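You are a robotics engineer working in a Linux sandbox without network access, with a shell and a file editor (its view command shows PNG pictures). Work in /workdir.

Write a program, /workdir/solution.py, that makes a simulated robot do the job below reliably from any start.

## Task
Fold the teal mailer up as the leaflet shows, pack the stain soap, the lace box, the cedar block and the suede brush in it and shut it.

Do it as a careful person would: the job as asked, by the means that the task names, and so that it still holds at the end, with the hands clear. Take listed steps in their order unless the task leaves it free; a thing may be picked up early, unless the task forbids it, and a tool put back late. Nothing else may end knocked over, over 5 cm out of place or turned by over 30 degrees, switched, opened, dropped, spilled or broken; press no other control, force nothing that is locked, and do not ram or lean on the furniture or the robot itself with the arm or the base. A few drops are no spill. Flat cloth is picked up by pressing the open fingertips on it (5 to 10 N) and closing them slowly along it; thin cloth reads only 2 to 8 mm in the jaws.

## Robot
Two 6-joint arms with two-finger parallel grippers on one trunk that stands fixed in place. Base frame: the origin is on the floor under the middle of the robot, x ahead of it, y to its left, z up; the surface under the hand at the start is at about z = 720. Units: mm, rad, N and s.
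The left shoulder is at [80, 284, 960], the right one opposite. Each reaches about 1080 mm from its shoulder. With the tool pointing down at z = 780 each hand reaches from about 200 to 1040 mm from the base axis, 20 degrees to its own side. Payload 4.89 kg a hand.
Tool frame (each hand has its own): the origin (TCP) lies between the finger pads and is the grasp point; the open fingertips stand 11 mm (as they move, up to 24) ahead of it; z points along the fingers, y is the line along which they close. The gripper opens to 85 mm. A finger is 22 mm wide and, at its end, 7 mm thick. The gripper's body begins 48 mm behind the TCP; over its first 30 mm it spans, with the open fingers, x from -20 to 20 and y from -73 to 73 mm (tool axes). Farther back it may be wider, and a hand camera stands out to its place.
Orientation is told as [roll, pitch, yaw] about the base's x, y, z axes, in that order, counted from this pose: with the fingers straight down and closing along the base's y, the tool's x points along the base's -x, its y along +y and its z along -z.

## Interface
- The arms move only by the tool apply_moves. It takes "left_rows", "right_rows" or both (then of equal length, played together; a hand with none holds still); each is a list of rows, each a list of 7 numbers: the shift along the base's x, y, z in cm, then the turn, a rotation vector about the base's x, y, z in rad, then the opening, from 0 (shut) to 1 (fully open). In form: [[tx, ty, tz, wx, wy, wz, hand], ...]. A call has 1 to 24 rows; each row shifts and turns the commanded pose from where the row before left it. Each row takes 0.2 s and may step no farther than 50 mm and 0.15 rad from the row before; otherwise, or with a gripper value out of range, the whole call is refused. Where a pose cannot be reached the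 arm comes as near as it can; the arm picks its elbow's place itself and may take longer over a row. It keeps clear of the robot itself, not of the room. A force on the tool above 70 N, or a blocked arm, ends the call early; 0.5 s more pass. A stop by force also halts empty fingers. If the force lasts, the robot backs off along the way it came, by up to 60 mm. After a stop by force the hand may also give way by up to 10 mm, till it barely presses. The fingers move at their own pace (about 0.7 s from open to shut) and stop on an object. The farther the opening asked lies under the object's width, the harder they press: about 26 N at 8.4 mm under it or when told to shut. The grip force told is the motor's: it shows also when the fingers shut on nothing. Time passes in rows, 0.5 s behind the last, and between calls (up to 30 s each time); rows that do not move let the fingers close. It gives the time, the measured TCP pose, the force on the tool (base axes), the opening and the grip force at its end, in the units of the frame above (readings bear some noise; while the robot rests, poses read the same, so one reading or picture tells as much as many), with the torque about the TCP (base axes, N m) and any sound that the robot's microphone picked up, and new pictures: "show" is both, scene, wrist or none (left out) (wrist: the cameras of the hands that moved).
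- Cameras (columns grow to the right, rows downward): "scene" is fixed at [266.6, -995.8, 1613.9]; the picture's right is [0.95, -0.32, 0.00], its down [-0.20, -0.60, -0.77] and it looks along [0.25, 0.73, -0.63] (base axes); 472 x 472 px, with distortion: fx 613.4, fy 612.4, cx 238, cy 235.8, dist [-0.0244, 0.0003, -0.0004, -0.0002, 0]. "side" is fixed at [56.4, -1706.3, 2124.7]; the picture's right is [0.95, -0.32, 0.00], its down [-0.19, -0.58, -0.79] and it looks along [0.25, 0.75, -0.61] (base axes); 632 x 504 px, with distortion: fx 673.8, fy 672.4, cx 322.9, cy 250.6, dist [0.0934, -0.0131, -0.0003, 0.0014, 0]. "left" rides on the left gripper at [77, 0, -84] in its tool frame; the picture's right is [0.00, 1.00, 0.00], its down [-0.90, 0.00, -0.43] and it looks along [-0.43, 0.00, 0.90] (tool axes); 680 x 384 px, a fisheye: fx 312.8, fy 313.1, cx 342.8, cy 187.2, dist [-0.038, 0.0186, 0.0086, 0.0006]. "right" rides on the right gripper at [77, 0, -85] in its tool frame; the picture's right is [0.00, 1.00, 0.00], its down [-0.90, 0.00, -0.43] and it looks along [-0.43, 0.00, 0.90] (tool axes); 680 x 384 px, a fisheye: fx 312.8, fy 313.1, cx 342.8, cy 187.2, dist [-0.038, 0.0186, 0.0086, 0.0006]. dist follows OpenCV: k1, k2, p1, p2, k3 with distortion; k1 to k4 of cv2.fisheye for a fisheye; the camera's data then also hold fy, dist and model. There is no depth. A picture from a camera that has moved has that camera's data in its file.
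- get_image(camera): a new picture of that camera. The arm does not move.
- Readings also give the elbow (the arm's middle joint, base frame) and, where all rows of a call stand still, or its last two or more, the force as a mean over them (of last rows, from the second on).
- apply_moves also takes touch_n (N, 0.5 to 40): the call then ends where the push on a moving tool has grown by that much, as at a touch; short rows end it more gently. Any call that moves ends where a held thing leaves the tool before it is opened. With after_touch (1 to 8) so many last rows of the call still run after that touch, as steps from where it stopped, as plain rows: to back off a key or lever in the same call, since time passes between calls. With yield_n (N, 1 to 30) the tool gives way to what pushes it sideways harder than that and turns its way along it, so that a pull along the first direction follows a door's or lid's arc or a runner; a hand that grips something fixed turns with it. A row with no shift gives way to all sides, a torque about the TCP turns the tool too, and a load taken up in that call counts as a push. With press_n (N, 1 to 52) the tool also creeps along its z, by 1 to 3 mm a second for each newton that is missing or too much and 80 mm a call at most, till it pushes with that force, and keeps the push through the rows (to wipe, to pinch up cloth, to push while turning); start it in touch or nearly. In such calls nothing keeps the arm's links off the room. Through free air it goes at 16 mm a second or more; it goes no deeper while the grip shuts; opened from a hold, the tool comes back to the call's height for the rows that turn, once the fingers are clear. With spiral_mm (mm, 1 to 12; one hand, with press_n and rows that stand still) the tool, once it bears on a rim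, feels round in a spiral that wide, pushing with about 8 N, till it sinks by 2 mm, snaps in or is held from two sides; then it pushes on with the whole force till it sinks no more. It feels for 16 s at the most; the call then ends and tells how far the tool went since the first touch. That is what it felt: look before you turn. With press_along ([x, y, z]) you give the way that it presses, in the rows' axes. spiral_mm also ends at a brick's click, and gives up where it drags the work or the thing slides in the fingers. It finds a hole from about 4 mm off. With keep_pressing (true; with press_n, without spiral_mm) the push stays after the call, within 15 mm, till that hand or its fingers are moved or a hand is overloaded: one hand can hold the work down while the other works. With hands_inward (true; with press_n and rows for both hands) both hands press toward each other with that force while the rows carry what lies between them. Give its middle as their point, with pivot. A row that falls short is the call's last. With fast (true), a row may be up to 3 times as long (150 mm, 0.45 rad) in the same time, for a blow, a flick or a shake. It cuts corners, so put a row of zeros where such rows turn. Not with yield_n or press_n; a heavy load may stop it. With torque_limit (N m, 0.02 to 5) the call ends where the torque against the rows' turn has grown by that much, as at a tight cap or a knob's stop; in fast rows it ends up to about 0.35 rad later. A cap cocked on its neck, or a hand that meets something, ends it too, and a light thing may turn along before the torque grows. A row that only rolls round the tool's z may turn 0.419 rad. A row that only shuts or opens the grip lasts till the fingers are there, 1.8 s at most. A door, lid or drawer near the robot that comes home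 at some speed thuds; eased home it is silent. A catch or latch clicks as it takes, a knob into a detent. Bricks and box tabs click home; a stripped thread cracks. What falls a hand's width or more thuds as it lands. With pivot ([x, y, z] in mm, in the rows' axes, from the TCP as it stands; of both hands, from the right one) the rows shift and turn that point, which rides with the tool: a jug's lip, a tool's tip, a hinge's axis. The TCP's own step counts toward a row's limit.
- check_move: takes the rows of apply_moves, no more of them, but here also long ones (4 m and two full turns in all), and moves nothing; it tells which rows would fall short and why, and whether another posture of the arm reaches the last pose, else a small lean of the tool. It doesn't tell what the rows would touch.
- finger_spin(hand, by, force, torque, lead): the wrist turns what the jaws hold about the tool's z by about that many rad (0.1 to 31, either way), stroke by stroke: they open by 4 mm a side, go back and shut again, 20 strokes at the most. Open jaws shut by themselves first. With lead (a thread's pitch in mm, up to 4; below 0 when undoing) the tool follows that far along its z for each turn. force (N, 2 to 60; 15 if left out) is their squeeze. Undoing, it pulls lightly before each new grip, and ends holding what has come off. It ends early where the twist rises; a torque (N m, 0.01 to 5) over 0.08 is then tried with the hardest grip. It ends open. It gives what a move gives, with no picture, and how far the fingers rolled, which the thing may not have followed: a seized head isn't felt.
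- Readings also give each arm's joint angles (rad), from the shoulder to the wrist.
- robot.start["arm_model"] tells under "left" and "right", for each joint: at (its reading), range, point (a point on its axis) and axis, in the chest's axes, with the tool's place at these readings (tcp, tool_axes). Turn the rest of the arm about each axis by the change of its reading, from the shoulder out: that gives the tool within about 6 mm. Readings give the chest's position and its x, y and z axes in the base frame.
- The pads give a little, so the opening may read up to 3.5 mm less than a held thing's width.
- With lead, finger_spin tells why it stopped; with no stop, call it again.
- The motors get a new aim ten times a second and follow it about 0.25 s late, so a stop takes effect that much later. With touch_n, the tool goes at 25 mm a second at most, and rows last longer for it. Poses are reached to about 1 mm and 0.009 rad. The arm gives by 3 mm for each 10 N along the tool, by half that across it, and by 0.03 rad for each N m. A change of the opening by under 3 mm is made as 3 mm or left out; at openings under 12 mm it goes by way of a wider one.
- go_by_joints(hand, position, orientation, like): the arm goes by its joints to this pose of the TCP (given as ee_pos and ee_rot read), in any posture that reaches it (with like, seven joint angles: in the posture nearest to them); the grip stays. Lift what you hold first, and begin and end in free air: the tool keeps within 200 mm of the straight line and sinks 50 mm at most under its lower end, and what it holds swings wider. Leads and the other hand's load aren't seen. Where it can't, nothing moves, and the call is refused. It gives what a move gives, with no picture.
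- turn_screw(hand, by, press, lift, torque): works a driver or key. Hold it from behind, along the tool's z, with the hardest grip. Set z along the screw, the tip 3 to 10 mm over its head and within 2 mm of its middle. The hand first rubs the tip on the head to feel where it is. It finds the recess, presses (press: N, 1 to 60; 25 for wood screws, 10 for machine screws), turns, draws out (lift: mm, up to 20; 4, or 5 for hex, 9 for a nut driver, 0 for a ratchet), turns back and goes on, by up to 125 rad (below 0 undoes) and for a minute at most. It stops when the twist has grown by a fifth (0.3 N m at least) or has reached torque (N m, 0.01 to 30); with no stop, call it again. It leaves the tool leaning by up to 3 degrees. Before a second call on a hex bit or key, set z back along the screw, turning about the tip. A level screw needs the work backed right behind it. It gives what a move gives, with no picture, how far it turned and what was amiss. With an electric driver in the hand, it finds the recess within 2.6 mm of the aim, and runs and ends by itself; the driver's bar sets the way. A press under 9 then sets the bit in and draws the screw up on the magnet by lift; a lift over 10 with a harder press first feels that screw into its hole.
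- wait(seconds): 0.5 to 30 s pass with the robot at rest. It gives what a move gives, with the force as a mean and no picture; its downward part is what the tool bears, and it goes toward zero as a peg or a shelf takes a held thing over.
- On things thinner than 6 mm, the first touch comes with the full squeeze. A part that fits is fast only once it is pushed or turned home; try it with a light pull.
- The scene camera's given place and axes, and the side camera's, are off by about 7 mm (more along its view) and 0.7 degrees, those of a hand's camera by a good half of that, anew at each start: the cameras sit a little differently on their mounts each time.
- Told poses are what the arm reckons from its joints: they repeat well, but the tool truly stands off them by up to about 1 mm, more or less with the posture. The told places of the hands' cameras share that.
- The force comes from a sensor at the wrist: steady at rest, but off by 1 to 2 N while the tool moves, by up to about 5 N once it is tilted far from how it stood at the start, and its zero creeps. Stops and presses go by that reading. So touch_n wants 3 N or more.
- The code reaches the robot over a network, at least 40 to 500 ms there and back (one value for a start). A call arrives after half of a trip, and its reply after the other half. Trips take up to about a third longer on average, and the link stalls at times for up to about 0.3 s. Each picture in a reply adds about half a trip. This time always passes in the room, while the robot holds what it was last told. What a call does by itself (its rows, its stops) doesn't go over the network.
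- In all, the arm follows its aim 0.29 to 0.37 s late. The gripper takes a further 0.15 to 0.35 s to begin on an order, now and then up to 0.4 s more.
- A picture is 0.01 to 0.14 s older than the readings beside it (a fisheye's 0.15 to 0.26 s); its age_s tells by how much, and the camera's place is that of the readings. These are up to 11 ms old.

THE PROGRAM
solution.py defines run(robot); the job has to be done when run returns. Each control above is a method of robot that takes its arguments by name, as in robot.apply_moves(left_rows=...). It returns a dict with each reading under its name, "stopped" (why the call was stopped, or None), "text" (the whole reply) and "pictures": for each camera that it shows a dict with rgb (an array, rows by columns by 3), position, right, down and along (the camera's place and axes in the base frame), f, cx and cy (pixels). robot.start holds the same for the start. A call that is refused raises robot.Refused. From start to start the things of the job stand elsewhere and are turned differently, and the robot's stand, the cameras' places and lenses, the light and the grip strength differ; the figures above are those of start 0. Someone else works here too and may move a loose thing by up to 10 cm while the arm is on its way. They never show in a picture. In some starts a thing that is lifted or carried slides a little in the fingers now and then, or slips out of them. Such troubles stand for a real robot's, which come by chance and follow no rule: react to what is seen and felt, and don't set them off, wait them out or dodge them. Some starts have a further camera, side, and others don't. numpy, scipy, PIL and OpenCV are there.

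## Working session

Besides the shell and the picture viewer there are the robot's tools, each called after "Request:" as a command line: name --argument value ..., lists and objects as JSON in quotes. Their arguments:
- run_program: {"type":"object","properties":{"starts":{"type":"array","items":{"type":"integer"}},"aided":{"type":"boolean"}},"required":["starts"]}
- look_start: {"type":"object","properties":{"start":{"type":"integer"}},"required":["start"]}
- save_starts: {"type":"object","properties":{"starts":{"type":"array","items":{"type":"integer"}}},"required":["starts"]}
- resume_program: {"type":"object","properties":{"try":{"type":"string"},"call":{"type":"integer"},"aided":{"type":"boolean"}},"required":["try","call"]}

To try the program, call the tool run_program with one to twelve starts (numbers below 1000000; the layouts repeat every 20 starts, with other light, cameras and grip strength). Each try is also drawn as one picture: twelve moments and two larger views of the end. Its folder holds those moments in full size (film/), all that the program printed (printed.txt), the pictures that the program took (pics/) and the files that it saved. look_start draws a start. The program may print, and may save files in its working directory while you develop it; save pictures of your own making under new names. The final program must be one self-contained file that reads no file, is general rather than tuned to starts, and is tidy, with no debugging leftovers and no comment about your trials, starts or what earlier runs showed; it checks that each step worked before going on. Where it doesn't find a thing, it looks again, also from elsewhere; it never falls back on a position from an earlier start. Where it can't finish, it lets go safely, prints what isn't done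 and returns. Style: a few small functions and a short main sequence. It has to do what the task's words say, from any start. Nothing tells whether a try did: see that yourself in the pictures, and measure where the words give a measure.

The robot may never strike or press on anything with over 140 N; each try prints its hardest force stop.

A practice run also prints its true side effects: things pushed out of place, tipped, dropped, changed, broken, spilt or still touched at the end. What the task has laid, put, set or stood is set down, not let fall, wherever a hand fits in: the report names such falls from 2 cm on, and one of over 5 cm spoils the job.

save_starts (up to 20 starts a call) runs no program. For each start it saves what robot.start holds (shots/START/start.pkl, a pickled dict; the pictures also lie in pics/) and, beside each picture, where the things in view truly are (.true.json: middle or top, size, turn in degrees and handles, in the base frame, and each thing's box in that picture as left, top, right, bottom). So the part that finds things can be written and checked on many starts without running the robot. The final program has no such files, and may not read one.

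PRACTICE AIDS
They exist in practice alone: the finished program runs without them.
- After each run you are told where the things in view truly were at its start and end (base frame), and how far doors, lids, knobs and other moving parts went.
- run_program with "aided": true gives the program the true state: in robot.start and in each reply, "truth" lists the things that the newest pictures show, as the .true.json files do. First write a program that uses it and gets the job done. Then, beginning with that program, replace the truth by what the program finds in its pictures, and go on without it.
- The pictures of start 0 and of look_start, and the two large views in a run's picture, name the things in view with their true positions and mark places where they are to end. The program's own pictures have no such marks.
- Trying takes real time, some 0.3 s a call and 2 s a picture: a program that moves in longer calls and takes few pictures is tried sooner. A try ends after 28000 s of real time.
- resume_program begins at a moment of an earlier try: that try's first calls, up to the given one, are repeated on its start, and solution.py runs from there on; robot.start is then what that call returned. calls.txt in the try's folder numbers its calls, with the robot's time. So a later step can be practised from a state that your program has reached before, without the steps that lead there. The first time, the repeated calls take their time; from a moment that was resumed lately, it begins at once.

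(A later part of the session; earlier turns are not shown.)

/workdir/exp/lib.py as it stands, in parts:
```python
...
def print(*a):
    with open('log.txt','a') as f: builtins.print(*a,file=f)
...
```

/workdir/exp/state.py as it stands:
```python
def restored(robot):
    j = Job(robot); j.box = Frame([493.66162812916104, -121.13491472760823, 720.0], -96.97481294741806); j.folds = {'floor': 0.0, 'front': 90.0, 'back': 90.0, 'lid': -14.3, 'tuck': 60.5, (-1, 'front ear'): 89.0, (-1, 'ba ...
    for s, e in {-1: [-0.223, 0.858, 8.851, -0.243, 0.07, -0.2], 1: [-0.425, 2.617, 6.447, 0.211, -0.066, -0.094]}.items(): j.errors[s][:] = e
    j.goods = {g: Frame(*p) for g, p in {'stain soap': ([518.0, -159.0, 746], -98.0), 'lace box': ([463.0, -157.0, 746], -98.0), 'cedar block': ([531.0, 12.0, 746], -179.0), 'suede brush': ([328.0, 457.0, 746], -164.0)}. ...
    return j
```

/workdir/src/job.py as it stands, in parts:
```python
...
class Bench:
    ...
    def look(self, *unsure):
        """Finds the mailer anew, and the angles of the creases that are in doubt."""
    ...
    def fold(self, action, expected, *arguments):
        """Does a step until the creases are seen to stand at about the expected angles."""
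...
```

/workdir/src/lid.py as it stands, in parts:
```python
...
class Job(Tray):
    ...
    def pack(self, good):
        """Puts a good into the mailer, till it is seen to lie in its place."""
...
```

```bash
cd /workdir && cat src/vision.py; cat lg; ls runs | tail -20; ls exp
```

```text
def strip(u0, u1, v0, v1):
    return [(u0, v0), (u1, v0), (u1, v1), (u0, v1)]


def border(corners):
    """Closely spaced points round a flat shape."""
    corners = np.c_[corners, np.zeros(len(corners))]
    return np.vstack([np.linspace(a, b, 1 + int(np.linalg.norm(b - a) / 6), endpoint=False)
                      for a, b in zip(corners, np.roll(corners, -1, 0))])


def blank():
    """The flat mailer's panels: name -> (parent, point on its crease, way out from the crease, outline)."""
    panels = {"floor": (None, 0 * U, V, strip(-98.2, 98.2, -61.5, 61.5)),
              "front": ("floor", -61.5 * V, -V, strip(-95, 95, -119, -61.5)),
              "back": ("floor", 61.5 * V, V, strip(-95, 95, 61.5, 119.7)),
              "lid": ("back", 119.7 * V, V, strip(-87, 87, 119.7, 239.3)),
              "tuck": ("lid", 239.3 * V, V, [(-82, 239.3), (82, 239.3), (82, 272), (77, 284), (65, 290),
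                                             (-65, 290), (-77, 284), (-82, 272)])}
    ear = np.array([(95, 65.1), (148, 65.1), (151, 67), (151, 102), (127, 115), (95, 118)])
    wing = [(87, 122), (97, 125), (107, 132), (116, 142), (124, 153), (130, 164), (134, 172), (134, 214), (87, 231)]
    for side in NAME:
        for name, parent, outline in (
                ("front ear", "front", ear * [1, -1]), ("back ear", "back", ear), ("wing", "lid", wing),
                ("outer", "floor", strip(98.3, 156.7, -61.5, 61.5)), ("top", (side, "outer"), strip(156.7, 163.4, -58, 58)),
                ("inner", (side, "top"), [(163.4, -58), (218, -55), (218, 55), (163.4, 58)])):
            panels[side, name] = parent, side * outline[0][0] * U, side * U, np.multiply(outline, [side, 1])
    return {name: (*crease, border(corners)) for name, (*crease, corners) in panels.items()}


PANELS = blank()
TABLE_TOP = border(strip(250, 950, -550, 580)) + TABLE * Z


def outlines(box, folds):
    """Each panel's outline and normal in the room, with the creases folded by these angles."""
    places = {None: (box.axes, box.world(1.5 * Z))}
    for name, (parent, point, out, outline) in PANELS.items():
        axes, origin = places[parent]
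        folded = axes @ turn(np.cross(out, Z), folds.get(name, 0))
        places[name] = folded, origin + (axes - folded) @ point
    return [(places[name][1] + panel[3] @ places[name][0].T, places[name][0][:, 2]) for name, panel in PANELS.items()]


def sample(image, pixels):
    flat = pixels.reshape(-1, pixels.shape[-2], 2).astype(np.float32)
    return cv2.remap(image, flat, None, cv2.INTER_LINEAR).reshape(pixels.shape[:-1])


class View:
    """A picture from a hand's camera, whose mounting `error` is a shift (mm) and a turn (degrees)."""

    def __init__(self, picture, error):
        self.camera, self.error = picture, error
        rgb = cv2.GaussianBlur(picture["rgb"].astype(np.float32) / 255, (0, 0), 0.7)
        hue, saturation, value = cv2.split(cv2.cvtColor(rgb, cv2.COLOR_RGB2HSV))
        wood = (hue > 20) & (hue < 50) & (saturation > 0.2) & (value > 0.2) & (self.silhouette([self.project(TABLE_TOP)]) > 0)
        if wood.mean() > 0.05:
            rgb *= WOOD / np.median(rgb[wood], axis=0)
        self.hue, self.saturation, self.value = cv2.split(cv2.cvtColor(rgb, cv2.COLOR_RGB2HSV))
        self.tint = rgb @ np.float32([-1, 0.5, 0.5])
        self.teal = (self.hue > 160) & (self.hue < 198) & (self.saturation > 0.25) & (self.tint > 0.04)
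        self.warm = (self.hue < 70) & (self.saturation > 0.12) & (self.value > 0.2)
        self.evidence = self.teal.astype(np.float32) - self.warm

    def project(self, points):
        camera = self.camera
        axes = np.array([camera["right"], camera["down"], camera["along"]])
        seen = ((points - camera["position"]) @ axes.T - self.error[:3]) @ turn(self.error[3:], 1)
        radius = np.hypot(seen[..., 0], seen[..., 1]) + 1e-9
        angle = np.minimum(np.arctan2(radius, seen[..., 2]), 1.5)
        bent = angle * np.polyval([*camera["dist"][::-1], 1], angle ** 2)
        return seen[..., :2] * (bent / radius)[..., None] * [camera["f"], camera["fy"]] + [camera["cx"], camera["cy"]]

    def faces(self, panels):
        """Where the outlines of the panels' nearer faces lie in the picture."""
        return [self.project(outline + 1.5 * normal * np.sign((self.camera["position"] - outline[0]) @ normal))
                for outline, normal in panels]

    def silhouette(self, faces):
        mask = np.zeros(self.camera["rgb"].shape[:2], np.uint8)
        for face in faces:
            cv2.fillPoly(mask, [np.round(8 * face).astype(np.int32)], 1, shift=3)
        return mask

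    def edges(self, panels, reach):
        """The silhouette's points that have a step from card to table within reach: indices, steps, normals."""
        faces = self.faces(panels)
        points, mask = np.vstack(faces), self.silhouette(faces)
        normals = np.vstack([np.roll(face, 1, 0) - np.roll(face, -1, 0) for face in faces])[:, ::-1] * [1, -1]
        normals /= np.linalg.norm(normals, axis=1, keepdims=True) + 1e-9
        normals *= sample(mask, points - 2 * normals)[:, None] - 1.0 * sample(mask, points + 2 * normals)[:, None]
        steps = np.arange(-reach, reach + 0.1, 0.5)

        def probe(image, beyond):
            return sample(image, points[:, None] + (steps[:, None] + beyond) * normals[:, None])

        fall = np.maximum(probe(self.tint, -0.5) - probe(self.tint, 0.5), 0)
        for beyond in -3, 3, 7:
            fall *= probe(self.evidence, beyond) * np.sign(beyond) < -0.5
        nearest = steps[np.argmax(fall / (1 + (steps / reach) ** 2), axis=1)]
        fall *= abs(steps - nearest[:, None]) <= 2
        found = np.flatnonzero(fall.sum(1) > 0.05)
        offsets = fall[found] @ steps / fall[found].sum(1)
        return found, points[found] + offsets[:, None] * normals[found], normals[found]

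    def plan(self, image, centre, half, pitch):
        """The image as seen from above on the level of `centre`: x runs along its rows."""
        span = np.arange(-half, half, pitch)
        return sample(np.float32(image), self.project(centre + span[:, None] * U + span[:, None, None] * V))


def search(views, box, folds, reach, swing):
    """The place, within reach (mm) and swing (degrees) of the given one, that covers the most card."""
    panels = outlines(Frame(0 * U, 0), folds)
    points = np.vstack([0.85 * outline + 0.15 * outline.mean(0) for outline, _ in panels])[::6]
    while reach > 5:
        span, best = np.linspace(-reach, reach, 19), []
        origins = box.origin + (span[:, None, None] * U + span[:, None] * V).reshape(-1, 1, 3)
        for yaw in box.yaw + np.linspace(-swing, swing, 11 + 2 * int(swing / 12)):
            spots = origins + points @ turn(Z, yaw).T
            scores = sum(sample(view.evidence, view.project(spots)).sum(1) for view in views)
            best.append((scores.max(), yaw, *origins[scores.argmax(), 0]))
        _, yaw, *origin = max(best)
        box, reach, swing = Frame(origin, yaw), reach / 4, min(swing / 3, 15)
    return box


def agreement(views, box, folds):
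    """How well the folded model covers the card, and only the card, in the pictures."""
    panels = outlines(box, folds)
    return sum((view.evidence * view.silhouette(view.faces(panels))).sum() for view in views)


def refine(views, box, folds, free, errors=()):
    """Fits the place, the free creases and any cameras' errors to the card's edges. Also counts those a picture that fit."""
    def model(x):
        for error, values in zip(errors, x[3 + len(free):].reshape(-1, 6)):
            error[:] = values
        return Frame(box.origin + [*x[:2], 0], box.yaw + x[2]), {**folds, **{k: folds[k] + a for k, a in zip(free, x[3:])}}

    def misfit(x):
        panels = outlines(*model(x))
        return np.concatenate([((np.vstack(view.faces(panels))[found] - steps) * normals).sum(1)
                               for view, (found, steps, normals) in zip(views, matches)])

    def cost(x):
        off = misfit(x) * 5 / reach
        return np.r_[np.sign(off) * np.sqrt(np.log1p(off ** 2)), x / spread]

    spread = np.array([30, 30, 10] + [5] * len(free) + [1, 1, 1.5, 0.1, 0.1, 0.1] * len(errors))
    x = np.zeros(len(spread))
    for reach in (14, 7, 3):
        matches = [view.edges(outlines(*model(x)), reach) for view in views]
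        x = least_squares(cost, x, x_scale=spread, max_nfev=8).x
    return *model(x), (abs(misfit(x)) < 1.2).sum() / len(views)


def locate(views, box, folds, loose=(), unsure=()):
    """The mailer's place and folds that fit the pictures best, starting from what is believed."""
    def likeliest(place, guess, crease):
        angles = guess[crease] + np.arange(-120, 121, 10)
        return max(angles[abs(angles - 35) < 68], key=lambda a: agreement(views, place, {**guess, crease: a}) - 4 * abs(a - guess[crease]))

    def fitted(place):
        guess = dict(folds)
        for crease in unsure:
            guess[crease] = likeliest(place, guess, crease)
        return refine(views, place, guess, [crease for crease in PANELS if crease in (*loose, *unsure)])

    fits = [fitted(box), fitted(search(views, box, folds, 120, 30))]
    if max(fit[2] for fit in fits) < 1.5 * WELL_SEEN:
        fits += [fitted(search(views, Frame(box.origin, yaw), folds, 280, 45)) for yaw in (0, 90, 180, 270)]
    return max(fits, key=lambda fit: fit[2])


def cues(view, good):
    """Maps of the pixels that look like the good, each with the size of its patch: near by, in glare, from afar."""
    hue, saturation = (view.hue + 60) % 360 - 60, view.saturation
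    if good == "stain soap":
        return [((hue > 43) & (hue < 70) & (saturation > 0.3), 75, 44), ((hue > 48) & (hue < 75) & (view.value > 0.6), 75, 44)]
    if good == "lace box":
        return [((hue < 10) & (saturation > 0.1) & (view.value > 0.2), 73, 42)]
    if good == "cedar block":
        return [((hue > 9) & (hue < 25) & (saturation > 0.25), 72, 42)]
    # The brush is known by bristles darker than all around, and on the mailer's floor by its wood.
    coloured = (abs(hue - 178) < 28) & (saturation > 0.45) | ((abs(hue + 9) < 21) | (abs(hue - 65) < 18)) & (saturation > 0.55)
    coloured = cv2.dilate(cv2.erode(np.uint8(coloured), np.ones((3, 3))), np.ones((7, 7)))
    value = cv2.morphologyEx(np.where(coloured, 0.35, view.value), cv2.MORPH_OPEN, np.ones((3, 3)))
    shade = value / (cv2.morphologyEx(value, cv2.MORPH_CLOSE, np.ones((61, 61))) + 1e-3)
    wood = cv2.morphologyEx(np.uint8((hue > 25) & (hue < 43) & (saturation > 0.2) & (view.value > 0.16)), cv2.MORPH_CLOSE, np.ones((9, 9)))
    return [(np.clip(2 - shade / black, 0, 1), 62, 22) for black in (0.19, 0.3)] + [(wood, 73, 28)]


def find_good(views, good, centre, half):
    """The frame, within `half` mm of the centre, of an oblong of the good's colour and size, or None."""
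    pitch, found = 1 + half // 250, []
    for view, cue, *size in [(view, *cue) for view in views for cue in cues(view, good)]:
        length, width, rim = [2 * int(mm / pitch / 2) + 1 for mm in (*size, 4)]
        plan = view.plan(cue, centre, half + 40, pitch)
        span = pitch * np.arange(len(plan)) - half - 40
        away = np.hypot(span, span[:, None]) / half
        for yaw in range(-135, 45, 3):
            turned = cv2.warpAffine(plan, cv2.getRotationMatrix2D((len(plan) / 2,) * 2, yaw, 1), plan.shape)
            ends, flanks = cv2.blur(turned, (rim, width)), cv2.blur(turned, (length, rim))
            beside = [np.roll(band, way * ((extent + rim) // 2 + 1), axis) for way in (-1, 1)
                      for band, extent, axis in ((ends, length, 1), (flanks, width, 0))]
            score = (cv2.blur(turned, (length, width)) - np.max(beside, 0) - 0.15 * away ** 2) * (away < 1)
            row, column = np.unravel_index(score.argmax(), score.shape)
            found.append((score.max(), yaw, span[column], span[row]))
    score, yaw, u, v = max(found)
    SEEN[good] = 100 * score
    return Frame(Frame(centre, yaw).world([u, v, 0]), yaw) if score > 0.35 else None


def slid_by(view, good, top):
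    """How far a held good lies off the middle of the jaws. Both its ends must agree, as shade can hide either."""
    (cue, length, _), along = cues(view, good)[0], np.arange(-65, 65)
    spots = top.world(along[:, None, None] * U + np.arange(-9, 10)[:, None] * V)
    covered = along[sample(np.float32(cue), view.project(spots)).mean(1) > 0.3]
    SEEN['ends'] = covered[[0, -1]] if len(covered) else None
    return np.median([0, covered[0] + 44, covered[-1] - length / 2 - 1.5]) if len(covered) else 0


def leaflet_foot(views, box):
    """How far ahead the leaflet begins, judged by its teal drawings."""
    foot = np.inf
    for view in views:
        card = cv2.dilate(view.silhouette(view.faces(outlines(box, {}))), np.ones((15, 15)))
        plan = view.plan(view.teal & (card == 0), box.origin + 450 * U, 330, 4)
        columns = np.flatnonzero(cv2.erode(plan, np.ones((3, 3))).max(0) > 0.5)
        foot = min([foot, *(box.origin[0] + 95 + 4 * columns[:1])])
    return foot
#!/bin/bash
N=${1:-$(ls /workdir/runs | tail -1 | cut -c1-3)}
for D in /workdir/runs/${N}_start${2:-*}; do echo "== $(basename $D)"; cat $(find $D -name log.txt) | grep -v 'held thing' | grep -E "${G:-.}" | sed 's/\[ */[/g; s/  */ /g; s/\. / /g; s/\.\]/]/g' | cut -c1-${W:-200}; tail -1 $D/printed.txt | cut -c1-200; done
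048_start1
048_start14
048_start15
048_start19
048_start4
049_start1
049_start23
049_start29
049_start31
049_start38
049_start42
050_start38
051_start29
052_start38
052_start47
052_start56
052_start66
052_start70
052_start73
053_start70
c1.py
e1.py
e2.py
e3.py
e4.py
e5.py
e6.py
e7.py
f1.py
f2.py
g1.py
g2.py
g3.py
g4.py
grip.py
h1.py
h2.py
lib.py
p1.py
p2.py
p3.py
pin.py
r1.py
r2.py
state.py
txt.py
```

```bash
cd /workdir && cat > exp/p4.py <<'EOF'
def run(robot):
    j = restored(robot); j.loose -= {'front', 'back'}
    try:
        j.pack('cedar block'); j.pack('suede brush'); j.look(); j.fold(j.shut_lid, {'lid': 90})
        print('flush', j.flush)
    except Failed as e:
        print('FAILED', e)
EOF
./mk p4; sed -n 540,548p runs/052_start70/calls.txt | cut -c1-150
```

```text
540 870.1 s wait
541 870.1 s get_image
542 873.3 s apply_moves
543 874.4 s wait
544 874.5 s get_image
545 875.5 s apply_moves
546 878.6 s apply_moves
547 882.2 s apply_moves
548 883.3 s wait
```

Request:
resume_program --try "052_start70" --call 544 --aided true

```text
start 70: the program ran to its end; ended at 1122 s after 170 calls; force stops 0; side effects: stain soap was dropped, not set down; stain soap was let fall 11 cm into its place; picture: runs/054_start70/film.png
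truly, at the start (base frame, mm): teal mailer middle [391.0, -76.0, 721.0], turned -119.0 degrees; stain soap middle [406.0, 249.0, 738.0], turned 22.0 degrees; teal mailer inside top [395.0, -78.0, 723.0], turned -119.0 degrees; lace box middle [375.0, 317.0, 737.0], turned 16.0 degrees; cedar block middle [359.0, 390.0, 737.0], turned 22.0 degrees; suede brush middle [328.0, 457.0, 737.0], turned 16.0 degrees; teal mailer left back ear middle [528.0, -11.0, 721.0], turned to 0.0 degrees (shut 90.0, open 0.0); teal mailer left lid wing middle [602.0, -67.0, 721.0], turned to 0.0 degrees (shut 90.0, open 0.0); leaflet middle [789.0, -69.0, 853.0], turned -88.0 degrees; goods board middle [367.0, 353.0, 724.0], turned 19.0 degrees; teal mailer left outer wall middle [452.0, 36.0, 721.0], turned to 0.0 degrees (shut 90.0, open 0.0); teal mailer back wall middle [471.0, -119.0, 721.0], turned to -0.0 degrees (shut 90.0, open 0.0); teal mailer left wall top middle [468.0, 65.0, 721.0], turned to 0.0 degrees (shut 90.0, open 0.0); teal mailer lid middle [549.0, -161.0, 721.0], turned to -0.0 degrees (shut 90.0, open 0.0); teal mailer left inner wall middle [483.0, 93.0, 721.0], turned to 0.0 degrees (shut 90.0, open 0.0); teal mailer tuck flap middle [624.0, -202.0, 721.0], turned to -0.0 degrees (shut 90.0, open 0.0)
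truly, at the end (base frame, mm): teal mailer middle [492.0, -121.0, 721.0], turned -96.0 degrees; stain soap middle [414.0, 226.0, 738.0], turned 2.0 degrees; teal mailer inside top [496.0, -122.0, 723.0], turned -96.0 degrees; teal mailer left wall top middle [502.0, -27.0, 779.0], turned to 91.1 degrees (shut 90.0, open 0.0); teal mailer right wall top middle [482.0, -216.0, 780.0], turned to 87.5 degrees (shut 90.0, open 0.0); teal mailer right front ear middle [448.0, -212.0, 750.0], turned to 89.5 degrees (shut 90.0, open 0.0); teal mailer left lid wing middle [500.0, -36.0, 756.0], turned to 94.5 degrees (shut 90.0, open 0.0); teal mailer left outer wall middle [502.0, -23.0, 751.0], turned to 89.5 degrees (shut 90.0, open 0.0); teal mailer right outer wall middle [482.0, -219.0, 751.0], turned to 89.5 degrees (shut 90.0, open 0.0); teal mailer right lid wing middle [483.0, -205.0, 756.0], turned to 96.5 degrees (shut 90.0, open 0.0); teal mailer left inner wall middle [501.0, -30.0, 751.0], turned to 88.2 degrees (shut 90.0, open 0.0); teal mailer right inner wall middle [483.0, -212.0, 751.0], turned to 91.8 degrees (shut 90.0, open 0.0); teal mailer right back ear middle [516.0, -219.0, 749.0], turned to 89.6 degrees (shut 90.0, open 0.0); teal mailer lid middle [492.0, -121.0, 777.0], turned to 90.9 degrees (shut 90.0, open 0.0); teal mailer front wall middle [430.0, -115.0, 750.0], turned to 89.1 degrees (shut 90.0, open 0.0); teal mailer tuck flap middle [433.0, -115.0, 749.0], turned to 88.7 degrees (shut 90.0, open 0.0)
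truly, parts that move: teal mailer left back ear turns from 90 (shut) to 0 (open) degrees: 0 at the start, 0 to 0 on the way, 0 at the end; teal mailer left lid wing turns from 90 (shut) to 0 (open) degrees: 0 at the start, -0.6 to 167.6 on the way, 94.5 at the end; teal mailer left outer wall turns from 90 (shut) to 0 (open) degrees: 0 at the start, 0 to 90.4 on the way, 89.5 at the end; teal mailer back wall turns from 90 (shut) to 0 (open) degrees: -0 at the start, -0 to 91.3 on the way, 91.3 at the end; teal mailer left wall top turns from 90 (shut) to 0 (open) degrees: 0 at the start, 0 to 91.4 on the way, 91.1 at the end; teal mailer lid turns from 90 (shut) to 0 (open) degrees: -0 at the start, -36.4 to 91.1 on the way, 90.9 at the end; teal mailer left inner wall turns from 90 (shut) to 0 (open) degrees: 0 at the start, 0 to 88.2 on the way, 88.2 at the end; teal mailer tuck flap turns from 90 (shut) to 0 (open) degrees: -0 at the start, -0 to 113.3 on the way, 88.7 at the end
pack: the cedar block stayed behind
pack: a place is out of reach
flush True
```

```bash
cd /workdir && W=220 ./lg 054; G='stain|lace|cedar|FAIL|STOP|lifted|surface|down|slid' W=200 ./lg 052 70 | tail -50
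```

```text
== 054_start70
 cedar#0 h=133 sc 87 at [-141 20] -83 err [-1 3] 2 z728
 cedar#1 h=53 sc 86 at [-144 20] -83 err [-1 6] 2 z728
 cedar#2 h=28 sc 85 at [-146 20] -83 err [-1 8] 2 z728
 surface 719.9 tilt 0 span 70 t=889 |l [-145 20 0] F[0 0 1] g85 |r [341 -73 260] F[1 1 -1] g85 
 lifted 20.9N t=893 |l [-146 20 31] F[0 0 -1] g70 |r [341 -73 260] F[0 1 0] g85 
 down 1 t=902 |l [-205 -40 6] F[0 0 0] g70 |r [341 -73 260] F[0 1 -1] g85 
 cedar#3 h=133 sc 93 at [-206 -33] 7 err [-3.1 0.2] 1 z728
 cedar#4 h=53 sc 89 at [-207 -32] 7 err [-2.1 1.2] 1 z728
 cedar#5 h=28 sc 89 at [-207 -32] 7 err [-2.1 1.2] 1 z728
 surface 720.0 tilt 0 span 40 t=919 |l [-207 -32 0] F[0 0 1] g62 |r [341 -73 260] F[1 0 -1] g85 
 lifted 0.0N t=924 |l [-207 -32 31] F[0 0 0] g35 |r [341 -73 260] F[1 0 -1] g85 
 FAILED the cedar block stayed behind t=924 |l [-207 -32 31] F[0 0 0] g35 |r [341 -73 260] F[1 0 -1] g85 
look#6 t=928 n=121 at [493 -121] -97 err [0 -1.4] 0.5 moved [0 0]
 cedar#7 h=0 NOT SEEN [488.0, 88.0, 728.0]
 cedar#8 h=0 NOT SEEN [488.0, 88.0, 728.0]
 cedar#9 h=0 sc 90 at [-207 -34] 10 err [-5.1 -0 ] 1 z728
 cedar#10 h=133 sc 87 at [-208 -31] 10 err [-2.2 1.2] 1 z728
 cedar#11 h=53 sc 86 at [-209 -32] 7 err [-2.2 2.2] -2 z728
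 cedar#12 h=28 sc 85 at [-210 -32] 10 err [-2.3 3.2] 1 z728
 surface 719.9 tilt 0 span 40 t=958 |l [-211 -31 0] F[0 0 1] g62 |r [340 -76 260] F[2 0 0] g85 
 lifted 20.8N t=962 |l [-209 -32 31] F[0 0 0] g40 |r [340 -76 260] F[1 0 -1] g85 
 slid 1.5 t=964 |l [-175 -41 43] F[-1 0 0] g40 |r [340 -76 260] F[1 0 0] g85 
 follow n=165 [-2.3 0.3] t=965 |l [-175 -41 43] F[0 0 0] g40 |r [340 -76 260] F[1 0 -1] g85 
 down 1 t=975 |l [-39 -25 12] F[1 0 0] g40 |r [340 -76 260] F[1 0 0] g85 
 cedar#13 h=0 sc 86 at [-34 -25] 1 err [0.1 -1.7] 0 z731
 NOTE t=985 left hand out of reach, approached as far as the arm can: row 8 (row 8: joint 6 at its end (1 is at the shoulder); short by 20.0 mm and 0.07 rad)
 FAILED a place is out of reach t=985 |l [-498 -203 159] F[0 0 0] g56 |r [341 -75 260] F[1 0 -1] g85 
look#14 t=990 n=119 at [493 -120] 264 err [0.7 -0.9] 0.0 moved [-1 -1]
 suede#15 h=0 NOT SEEN None
 suede#16 h=0 NOT SEEN None
 suede#17 h=0 sc 82 at [-560 -226] -69 err [-0.8 2.9] -1 z737
 suede#18 h=133 sc 77 at [-559 -225] -69 err [-0.5 1.9] -1 z737
 suede#19 h=53 sc 76 at [-560 -225] -69 err [0.2 3.2] -1 z737
 suede#20 h=28 sc 74 at [-559 -223] -69 err [1.7 1.5] -1 z737
 surface 730.8 tilt 9 span 30 t=1026 |l [-560 -223 11] F[1 0 0] g52 |r [340 -78 260] F[1 0 -1] g85 
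 lifted 20.9N t=1030 |l [-558 -223 37] F[0 0 -1] g30 |r [340 -78 260] F[1 0 0] g85 
 down 1 t=1039 |l [-204 -39 3] F[0 0 0] g30 |r [340 -78 260] F[0 0 0] g85 
 suede#21 h=133 sc 57 at [-204 -42] -84 err [-0.3 -0.3] 0 z728
 suede#22 h=53 sc 64 at [-204 -43] -84 err [-1.3 -0.3] 0 z728
 suede#23 h=28 sc 67 at [-204 -43] -84 err [-1.3 -0.3] 0 z728
 surface 719.9 tilt 0 span 30 t=1056 |l [-204 -42 0] F[0 0 0] g52 |r [340 -78 260] F[1 0 0] g85 
 lifted 21.2N t=1059 |l [-204 -43 27] F[-1 0 0] g30 |r [340 -78 260] F[1 1 0] g85 
 slid 0.0 t=1064 |l [-175 -41 43] F[0 0 0] g30 |r [340 -78 260] F[1 1 0] g85 
 follow n=152 [-0.4 1.2] t=1065 |l [-175 -41 43] F[0 0 0] g30 |r [340 -78 260] F[1 0 0] g85 
 down 1 t=1074 |l [-40 30 10] F[0 0 0] g30 |r [340 -78 260] F[1 0 0] g85 
 suede#24 h=0 sc 70 at [-41 28] -6 err [-2.4 3.7] -6 z731
look#25 t=1084 n=119 at [493 -121] 264 err [0 -1.2] 0.4 moved [1 0]
 lid 48 t=1101 |l [-15 -33 130] F[0 1 1] g72 |r [102 -27 59] F[1 -4 34] g38 
 home t=1114 |l [-15 -57 55] F[-4 5 16] g54 |r [102 -27 59] F[1 -4 34] g38 
look#26 t=1122 n=149 at [493 -122] 264 err [-0.7 -0.7] 0.3 moved [1 -1] LID=111/91
flush True
 surface 729.2 tilt 0 t=797 |l [-420 -173 9] F[0 0 1] g61 |r [341 -73 260] F[1 0 0] g85 
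 lifted 4.3N t=800 |l [-420 -175 40] F[0 0 0] g40 |r [341 -73 260] F[0 0 0] g85 
 slid 0.0 t=805 |l [-175 -40 42] F[0 0 0] g40 |r [341 -73 260] F[1 0 0] g85 
 down 1 t=813 |l [37 -25 21] F[0 0 0] g40 |r [341 -73 260] F[0 1 0] g85 
 lace #29 h=0 sc 89 at [40 -26] -2 err [-0.4 -0.7] -1 z731
 cedar#30 h=150 sc 91 at [-490 -198] -62 err [-2.7 -0.5] -1 z737
 cedar#31 h=70 sc 91 at [-490 -198] -62 err [-2.7 -0.5] -1 z737
 cedar#32 h=45 sc 92 at [-489 -198] -62 err [-2.3 -1.5] -1 z737
 surface 729.4 tilt 2 t=835 |l [-490 -197 9] F[0 0 0] g62 |r [341 -73 260] F[1 0 0] g85 
 lifted 4.4N t=842 |l [-489 -199 40] F[0 0 0] g40 |r [341 -73 260] F[0 0 0] g85 
 down 1 t=850 |l [-205 -41 6] F[0 0 0] g40 |r [341 -73 260] F[0 0 0] g85 
 cedar#33 h=150 sc 90 at [-205 -40] -83 err [-2.1 0.2] 0 z728
 cedar#34 h=70 sc 90 at [-205 -41] -83 err [-3.1 0.2] 0 z728
 cedar#35 h=45 NOT SEEN [531.0, 12.0, 728.0]
 FAILED the cedar block is not where it was t=860 |l [-205 -41 45] F[0 0 0] g62 |r [341 -73 260] F[0 0 0] g85 
 cedar#36 h=0 NOT SEEN [531.0, 12.0, 728.0]
 cedar#37 h=0 NOT SEEN [531.0, 12.0, 728.0]
 cedar#38 h=0 sc 90 at [-138 15] -83 err [-6.1 2.2] -1 z728
 cedar#39 h=150 sc 88 at [-136 17] -83 err [-4.1 0.2] -1 z728
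 cedar#40 h=70 sc 87 at [-136 17] -80 err [-4.1 0.2] 2 z728
 cedar#41 h=45 sc 86 at [-136 16] -83 err [-5.1 0.2] -1 z728
 surface 737.3 tilt 0 t=893 |l [-135 17 20] F[2 0 5] g72 |r [341 -73 260] F[0 0 0] g85 
 FAILED there is no room for the fingers beside the cedar block t=893 |l [-135 17 20] F[2 0 5] g72 |r [341 -73 260] F[0 0 0] g85 
 down 1 t=902 |l [-206 -41 0] F[0 0 1] g38 |r [341 -73 260] F[0 0 -1] g85 
 cedar#42 h=0 NOT SEEN [531.0, 12.0, 728.0]
 cedar#43 h=0 NOT SEEN [531.0, 12.0, 728.0]
 cedar#44 h=0 sc 90 at [-138 15] -83 err [-6.1 2.2] -1 z728
 cedar#45 h=150 sc 89 at [-136 17] -83 err [-4.1 0.2] -1 z728
 cedar#46 h=70 sc 87 at [-136 17] -83 err [-4.1 0.2] -1 z728
 cedar#47 h=45 sc 78 at [-138 16] -89 err [-4.9 0.3] -5 z728
 surface 738.7 tilt 0 t=937 |l [-137 16 21] F[0 0 4] g71 |r [341 -73 260] F[1 0 0] g85 
 FAILED there is no room for the fingers beside the cedar block t=937 |l [-137 16 21] F[0 0 4] g71 |r [341 -73 260] F[1 0 0] g85 
 cedar#48 h=0 NOT SEEN [534.0, 28.0, 728.0]
 cedar#49 h=0 NOT SEEN [534.0, 28.0, 728.0]
 cedar#50 h=0 sc 90 at [-151 18] 88 err [-3.9 -1.2] 0 z728
 cedar#51 h=150 sc 88 at [-152 18] 88 err [-3.8 -0.2] 0 z728
 cedar#52 h=70 sc 87 at [-152 18] 88 err [-3.8 -0.2] 0 z728
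 cedar#53 h=45 sc 87 at [-152 17] 85 err [-4.7 0 ] -3 z728
 surface 739.1 tilt 0 t=972 |l [-153 18 22] F[0 -1 3] g71 |r [341 -73 260] F[0 0 0] g85 
 FAILED there is no room for the fingers beside the cedar block t=972 |l [-153 18 22] F[0 -1 3] g71 |r [341 -73 260] F[0 0 0] g85 
 cedar#54 h=0 NOT SEEN [537.0, 43.0, 728.0]
 cedar#55 h=0 NOT SEEN [537.0, 43.0, 728.0]
 cedar#56 h=0 sc 89 at [-166 19] 85 err [-3.9 -1.5] 1 z728
 cedar#57 h=150 sc 87 at [-167 20] 85 err [-3.6 -0.5] 1 z728
 cedar#58 h=70 sc 87 at [-167 20] 85 err [-3.6 -0.5] 1 z728
 cedar#59 h=45 sc 87 at [-167 19] 85 err [-4.6 -0.3] 1 z728
 surface 739.1 tilt 0 t=1010 |l [-167 18 22] F[1 0 4] g71 |r [341 -73 260] F[0 0 0] g85 
 FAILED there is no room for the fingers beside the cedar block t=1010 |l [-167 18 22] F[1 0 4] g71 |r [341 -73 260] F[0 0 0] g85 
 STOP t=1014 stopped in row 2 (left hand): the force on the tool passed its limit at 197 N (the reading
Not finished: stopped in row 2 (left hand): the force on the tool passed its limit at 197 N (the readings are from after the stop); the commanded pose is now the measured one.
```

View /workdir/runs/054_start70/film.png

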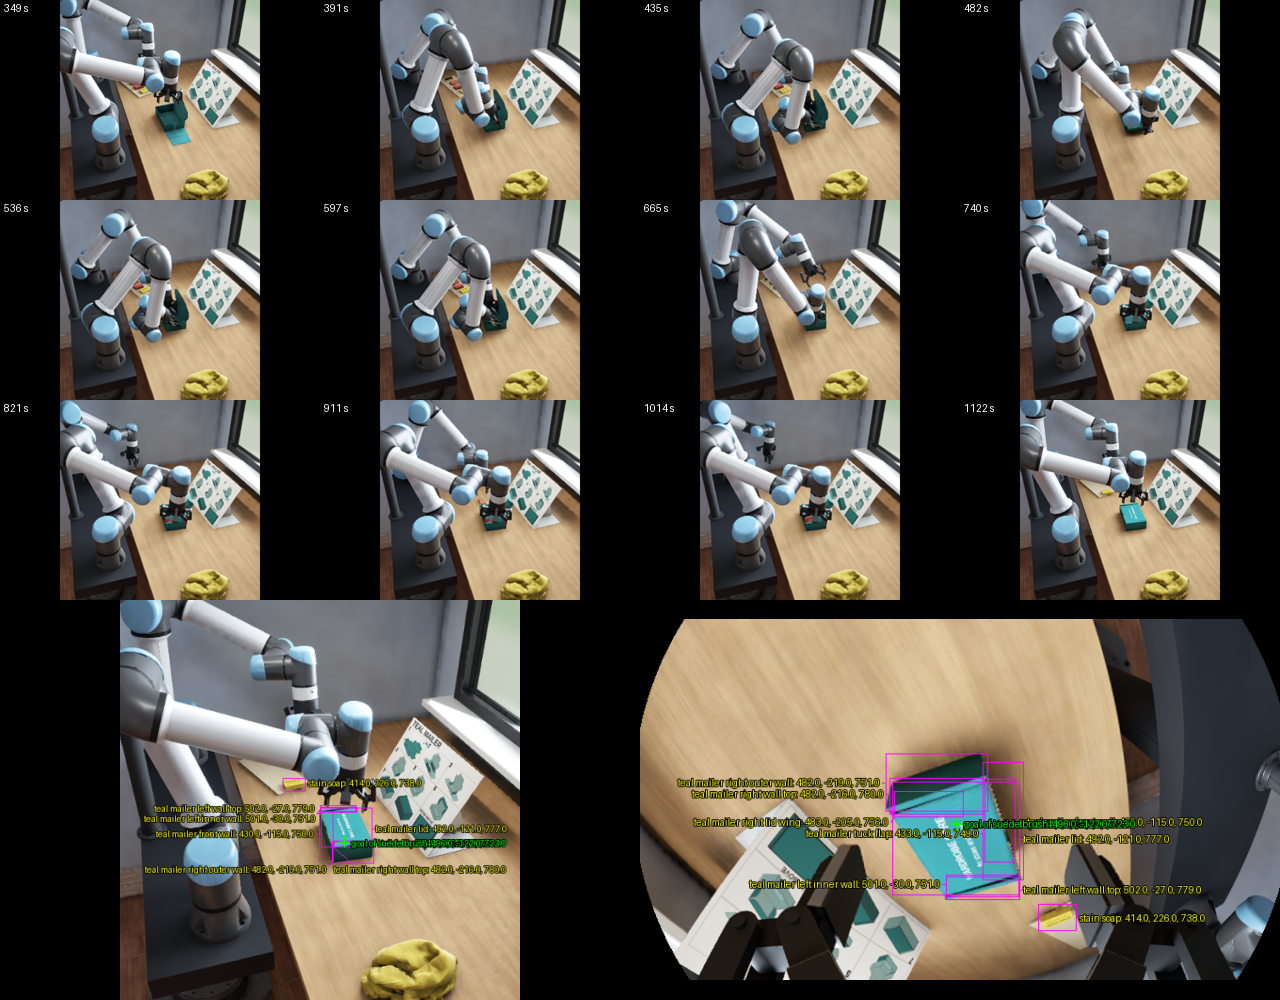

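```bash
cd /workdir && G='.' W=200 ./lg 052 70 | awk '/tuck pinched/{f=1} f' | head -32; cat runs/052_start70/printed.txt | cut -c1-200
```

```text
 tuck pinched t=673 |l [0 48 194] F[0 0 -1] g3 |r [102 -28 58] F[1 -3 35] g38 
look#15 t=691 n=131 at [494 -121] -97 err [0.1 -1.7] 1.0 moved [0 2] TF=61/66
 stain#16 h=150 sc 92 at [-357 -133] -62 err [-1 0.1] -1 z738
 stain#17 h=70 sc 79 at [-357 -132] -62 err [-0.1 0.4] -1 z738
 stain#18 h=45 sc 69 at [-357 -132] -62 err [-0.1 0.4] -1 z738
 surface 728.6 tilt 0 t=710 |l [-358 -132 9] F[0 0 1] g65 |r [341 -73 259] F[0 0 -1] g85 
 lifted 0.1N t=718 |l [-357 -132 39] F[0 0 -1] g39 |r [341 -73 259] F[1 0 0] g85 
 FAILED the stain soap stayed behind t=718 |l [-357 -132 39] F[0 0 -1] g39 |r [341 -73 259] F[1 0 0] g85 
 stain#19 h=0 NOT SEEN [407.0, 250.0, 738.0]
 stain#20 h=0 NOT SEEN [407.0, 250.0, 738.0]
 stain#21 h=0 sc 95 at [-357 -131] -62 err [0.2 -1.2] -1 z738
 stain#22 h=150 sc 95 at [-358 -130] -62 err [0.8 0.1] -1 z738
 stain#23 h=70 sc 86 at [-360 -129] -59 err [2.2 1.9] 2 z738
 stain#24 h=45 sc 85 at [-359 -129] -62 err [2.5 0.9] -1 z738
 surface 728.9 tilt 0 t=751 |l [-358 -128 9] F[0 0 1] g64 |r [341 -73 260] F[0 0 0] g85 
 lifted 5.3N t=759 |l [-360 -129 40] F[0 -1 -1] g42 |r [341 -73 260] F[0 0 0] g85 
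 slid 0.0 t=764 |l [-175 -39 43] F[0 0 0] g42 |r [341 -73 260] F[0 0 0] g85 
 follow n=161 [-1.7 0.2] t=765 |l [-175 -39 43] F[0 0 0] g42 |r [341 -73 260] F[0 1 0] g85 
 down 1 t=774 |l [38 27 15] F[0 0 1] g42 |r [341 -73 260] F[1 1 0] g85 
 stain#25 h=0 sc 87 at [36 27] 1 err [-2.2 -0.7] 2 z732
 lace #26 h=150 sc 88 at [-420 -173] -68 err [-1.8 -0.4] -1 z737
 lace #27 h=70 sc 85 at [-420 -173] -65 err [-1.8 -0.4] 2 z737
 lace #28 h=45 sc 86 at [-420 -174] -68 err [-2.8 -0.7] -1 z737
 surface 729.2 tilt 0 t=797 |l [-420 -173 9] F[0 0 1] g61 |r [341 -73 260] F[1 0 0] g85 
 lifted 4.3N t=800 |l [-420 -175 40] F[0 0 0] g40 |r [341 -73 260] F[0 0 0] g85 
 slid 0.0 t=805 |l [-175 -40 42] F[0 0 0] g40 |r [341 -73 260] F[1 0 0] g85 
 follow n=170 [-1.3 0.2] t=806 |l [-175 -40 43] F[-1 0 0] g40 |r [341 -73 260] F[1 0 0] g85 
 down 1 t=813 |l [37 -25 21] F[0 0 0] g40 |r [341 -73 260] F[0 1 0] g85 
 lace #29 h=0 sc 89 at [40 -26] -2 err [-0.4 -0.7] -1 z731
 cedar#30 h=150 sc 91 at [-490 -198] -62 err [-2.7 -0.5] -1 z737
 cedar#31 h=70 sc 91 at [-490 -198] -62 err [-2.7 -0.5] -1 z737
 cedar#32 h=45 sc 92 at [-489 -198] -62 err [-2.3 -1.5] -1 z737
side_wall: the tabs did not click in
side_wall: the tabs did not click in
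pack: the stain soap stayed behind
pack: the cedar block is not where it was
pack: there is no room for the fingers beside the cedar block
pack: there is no room for the fingers beside the cedar block
pack: there is no room for the fingers beside the cedar block
pack: there is no room for the fingers beside the cedar block
Not finished: stopped in row 2 (left hand): the force on the tool passed its limit at 197 N (the readings are from after the stop); the commanded pose is now the measured one.
```

```bash
cd /workdir && for f in motion vision job lid; do cp src/$f.py src/${f}_v8.py; done; ./mk f1
```

```text
(no output)
```

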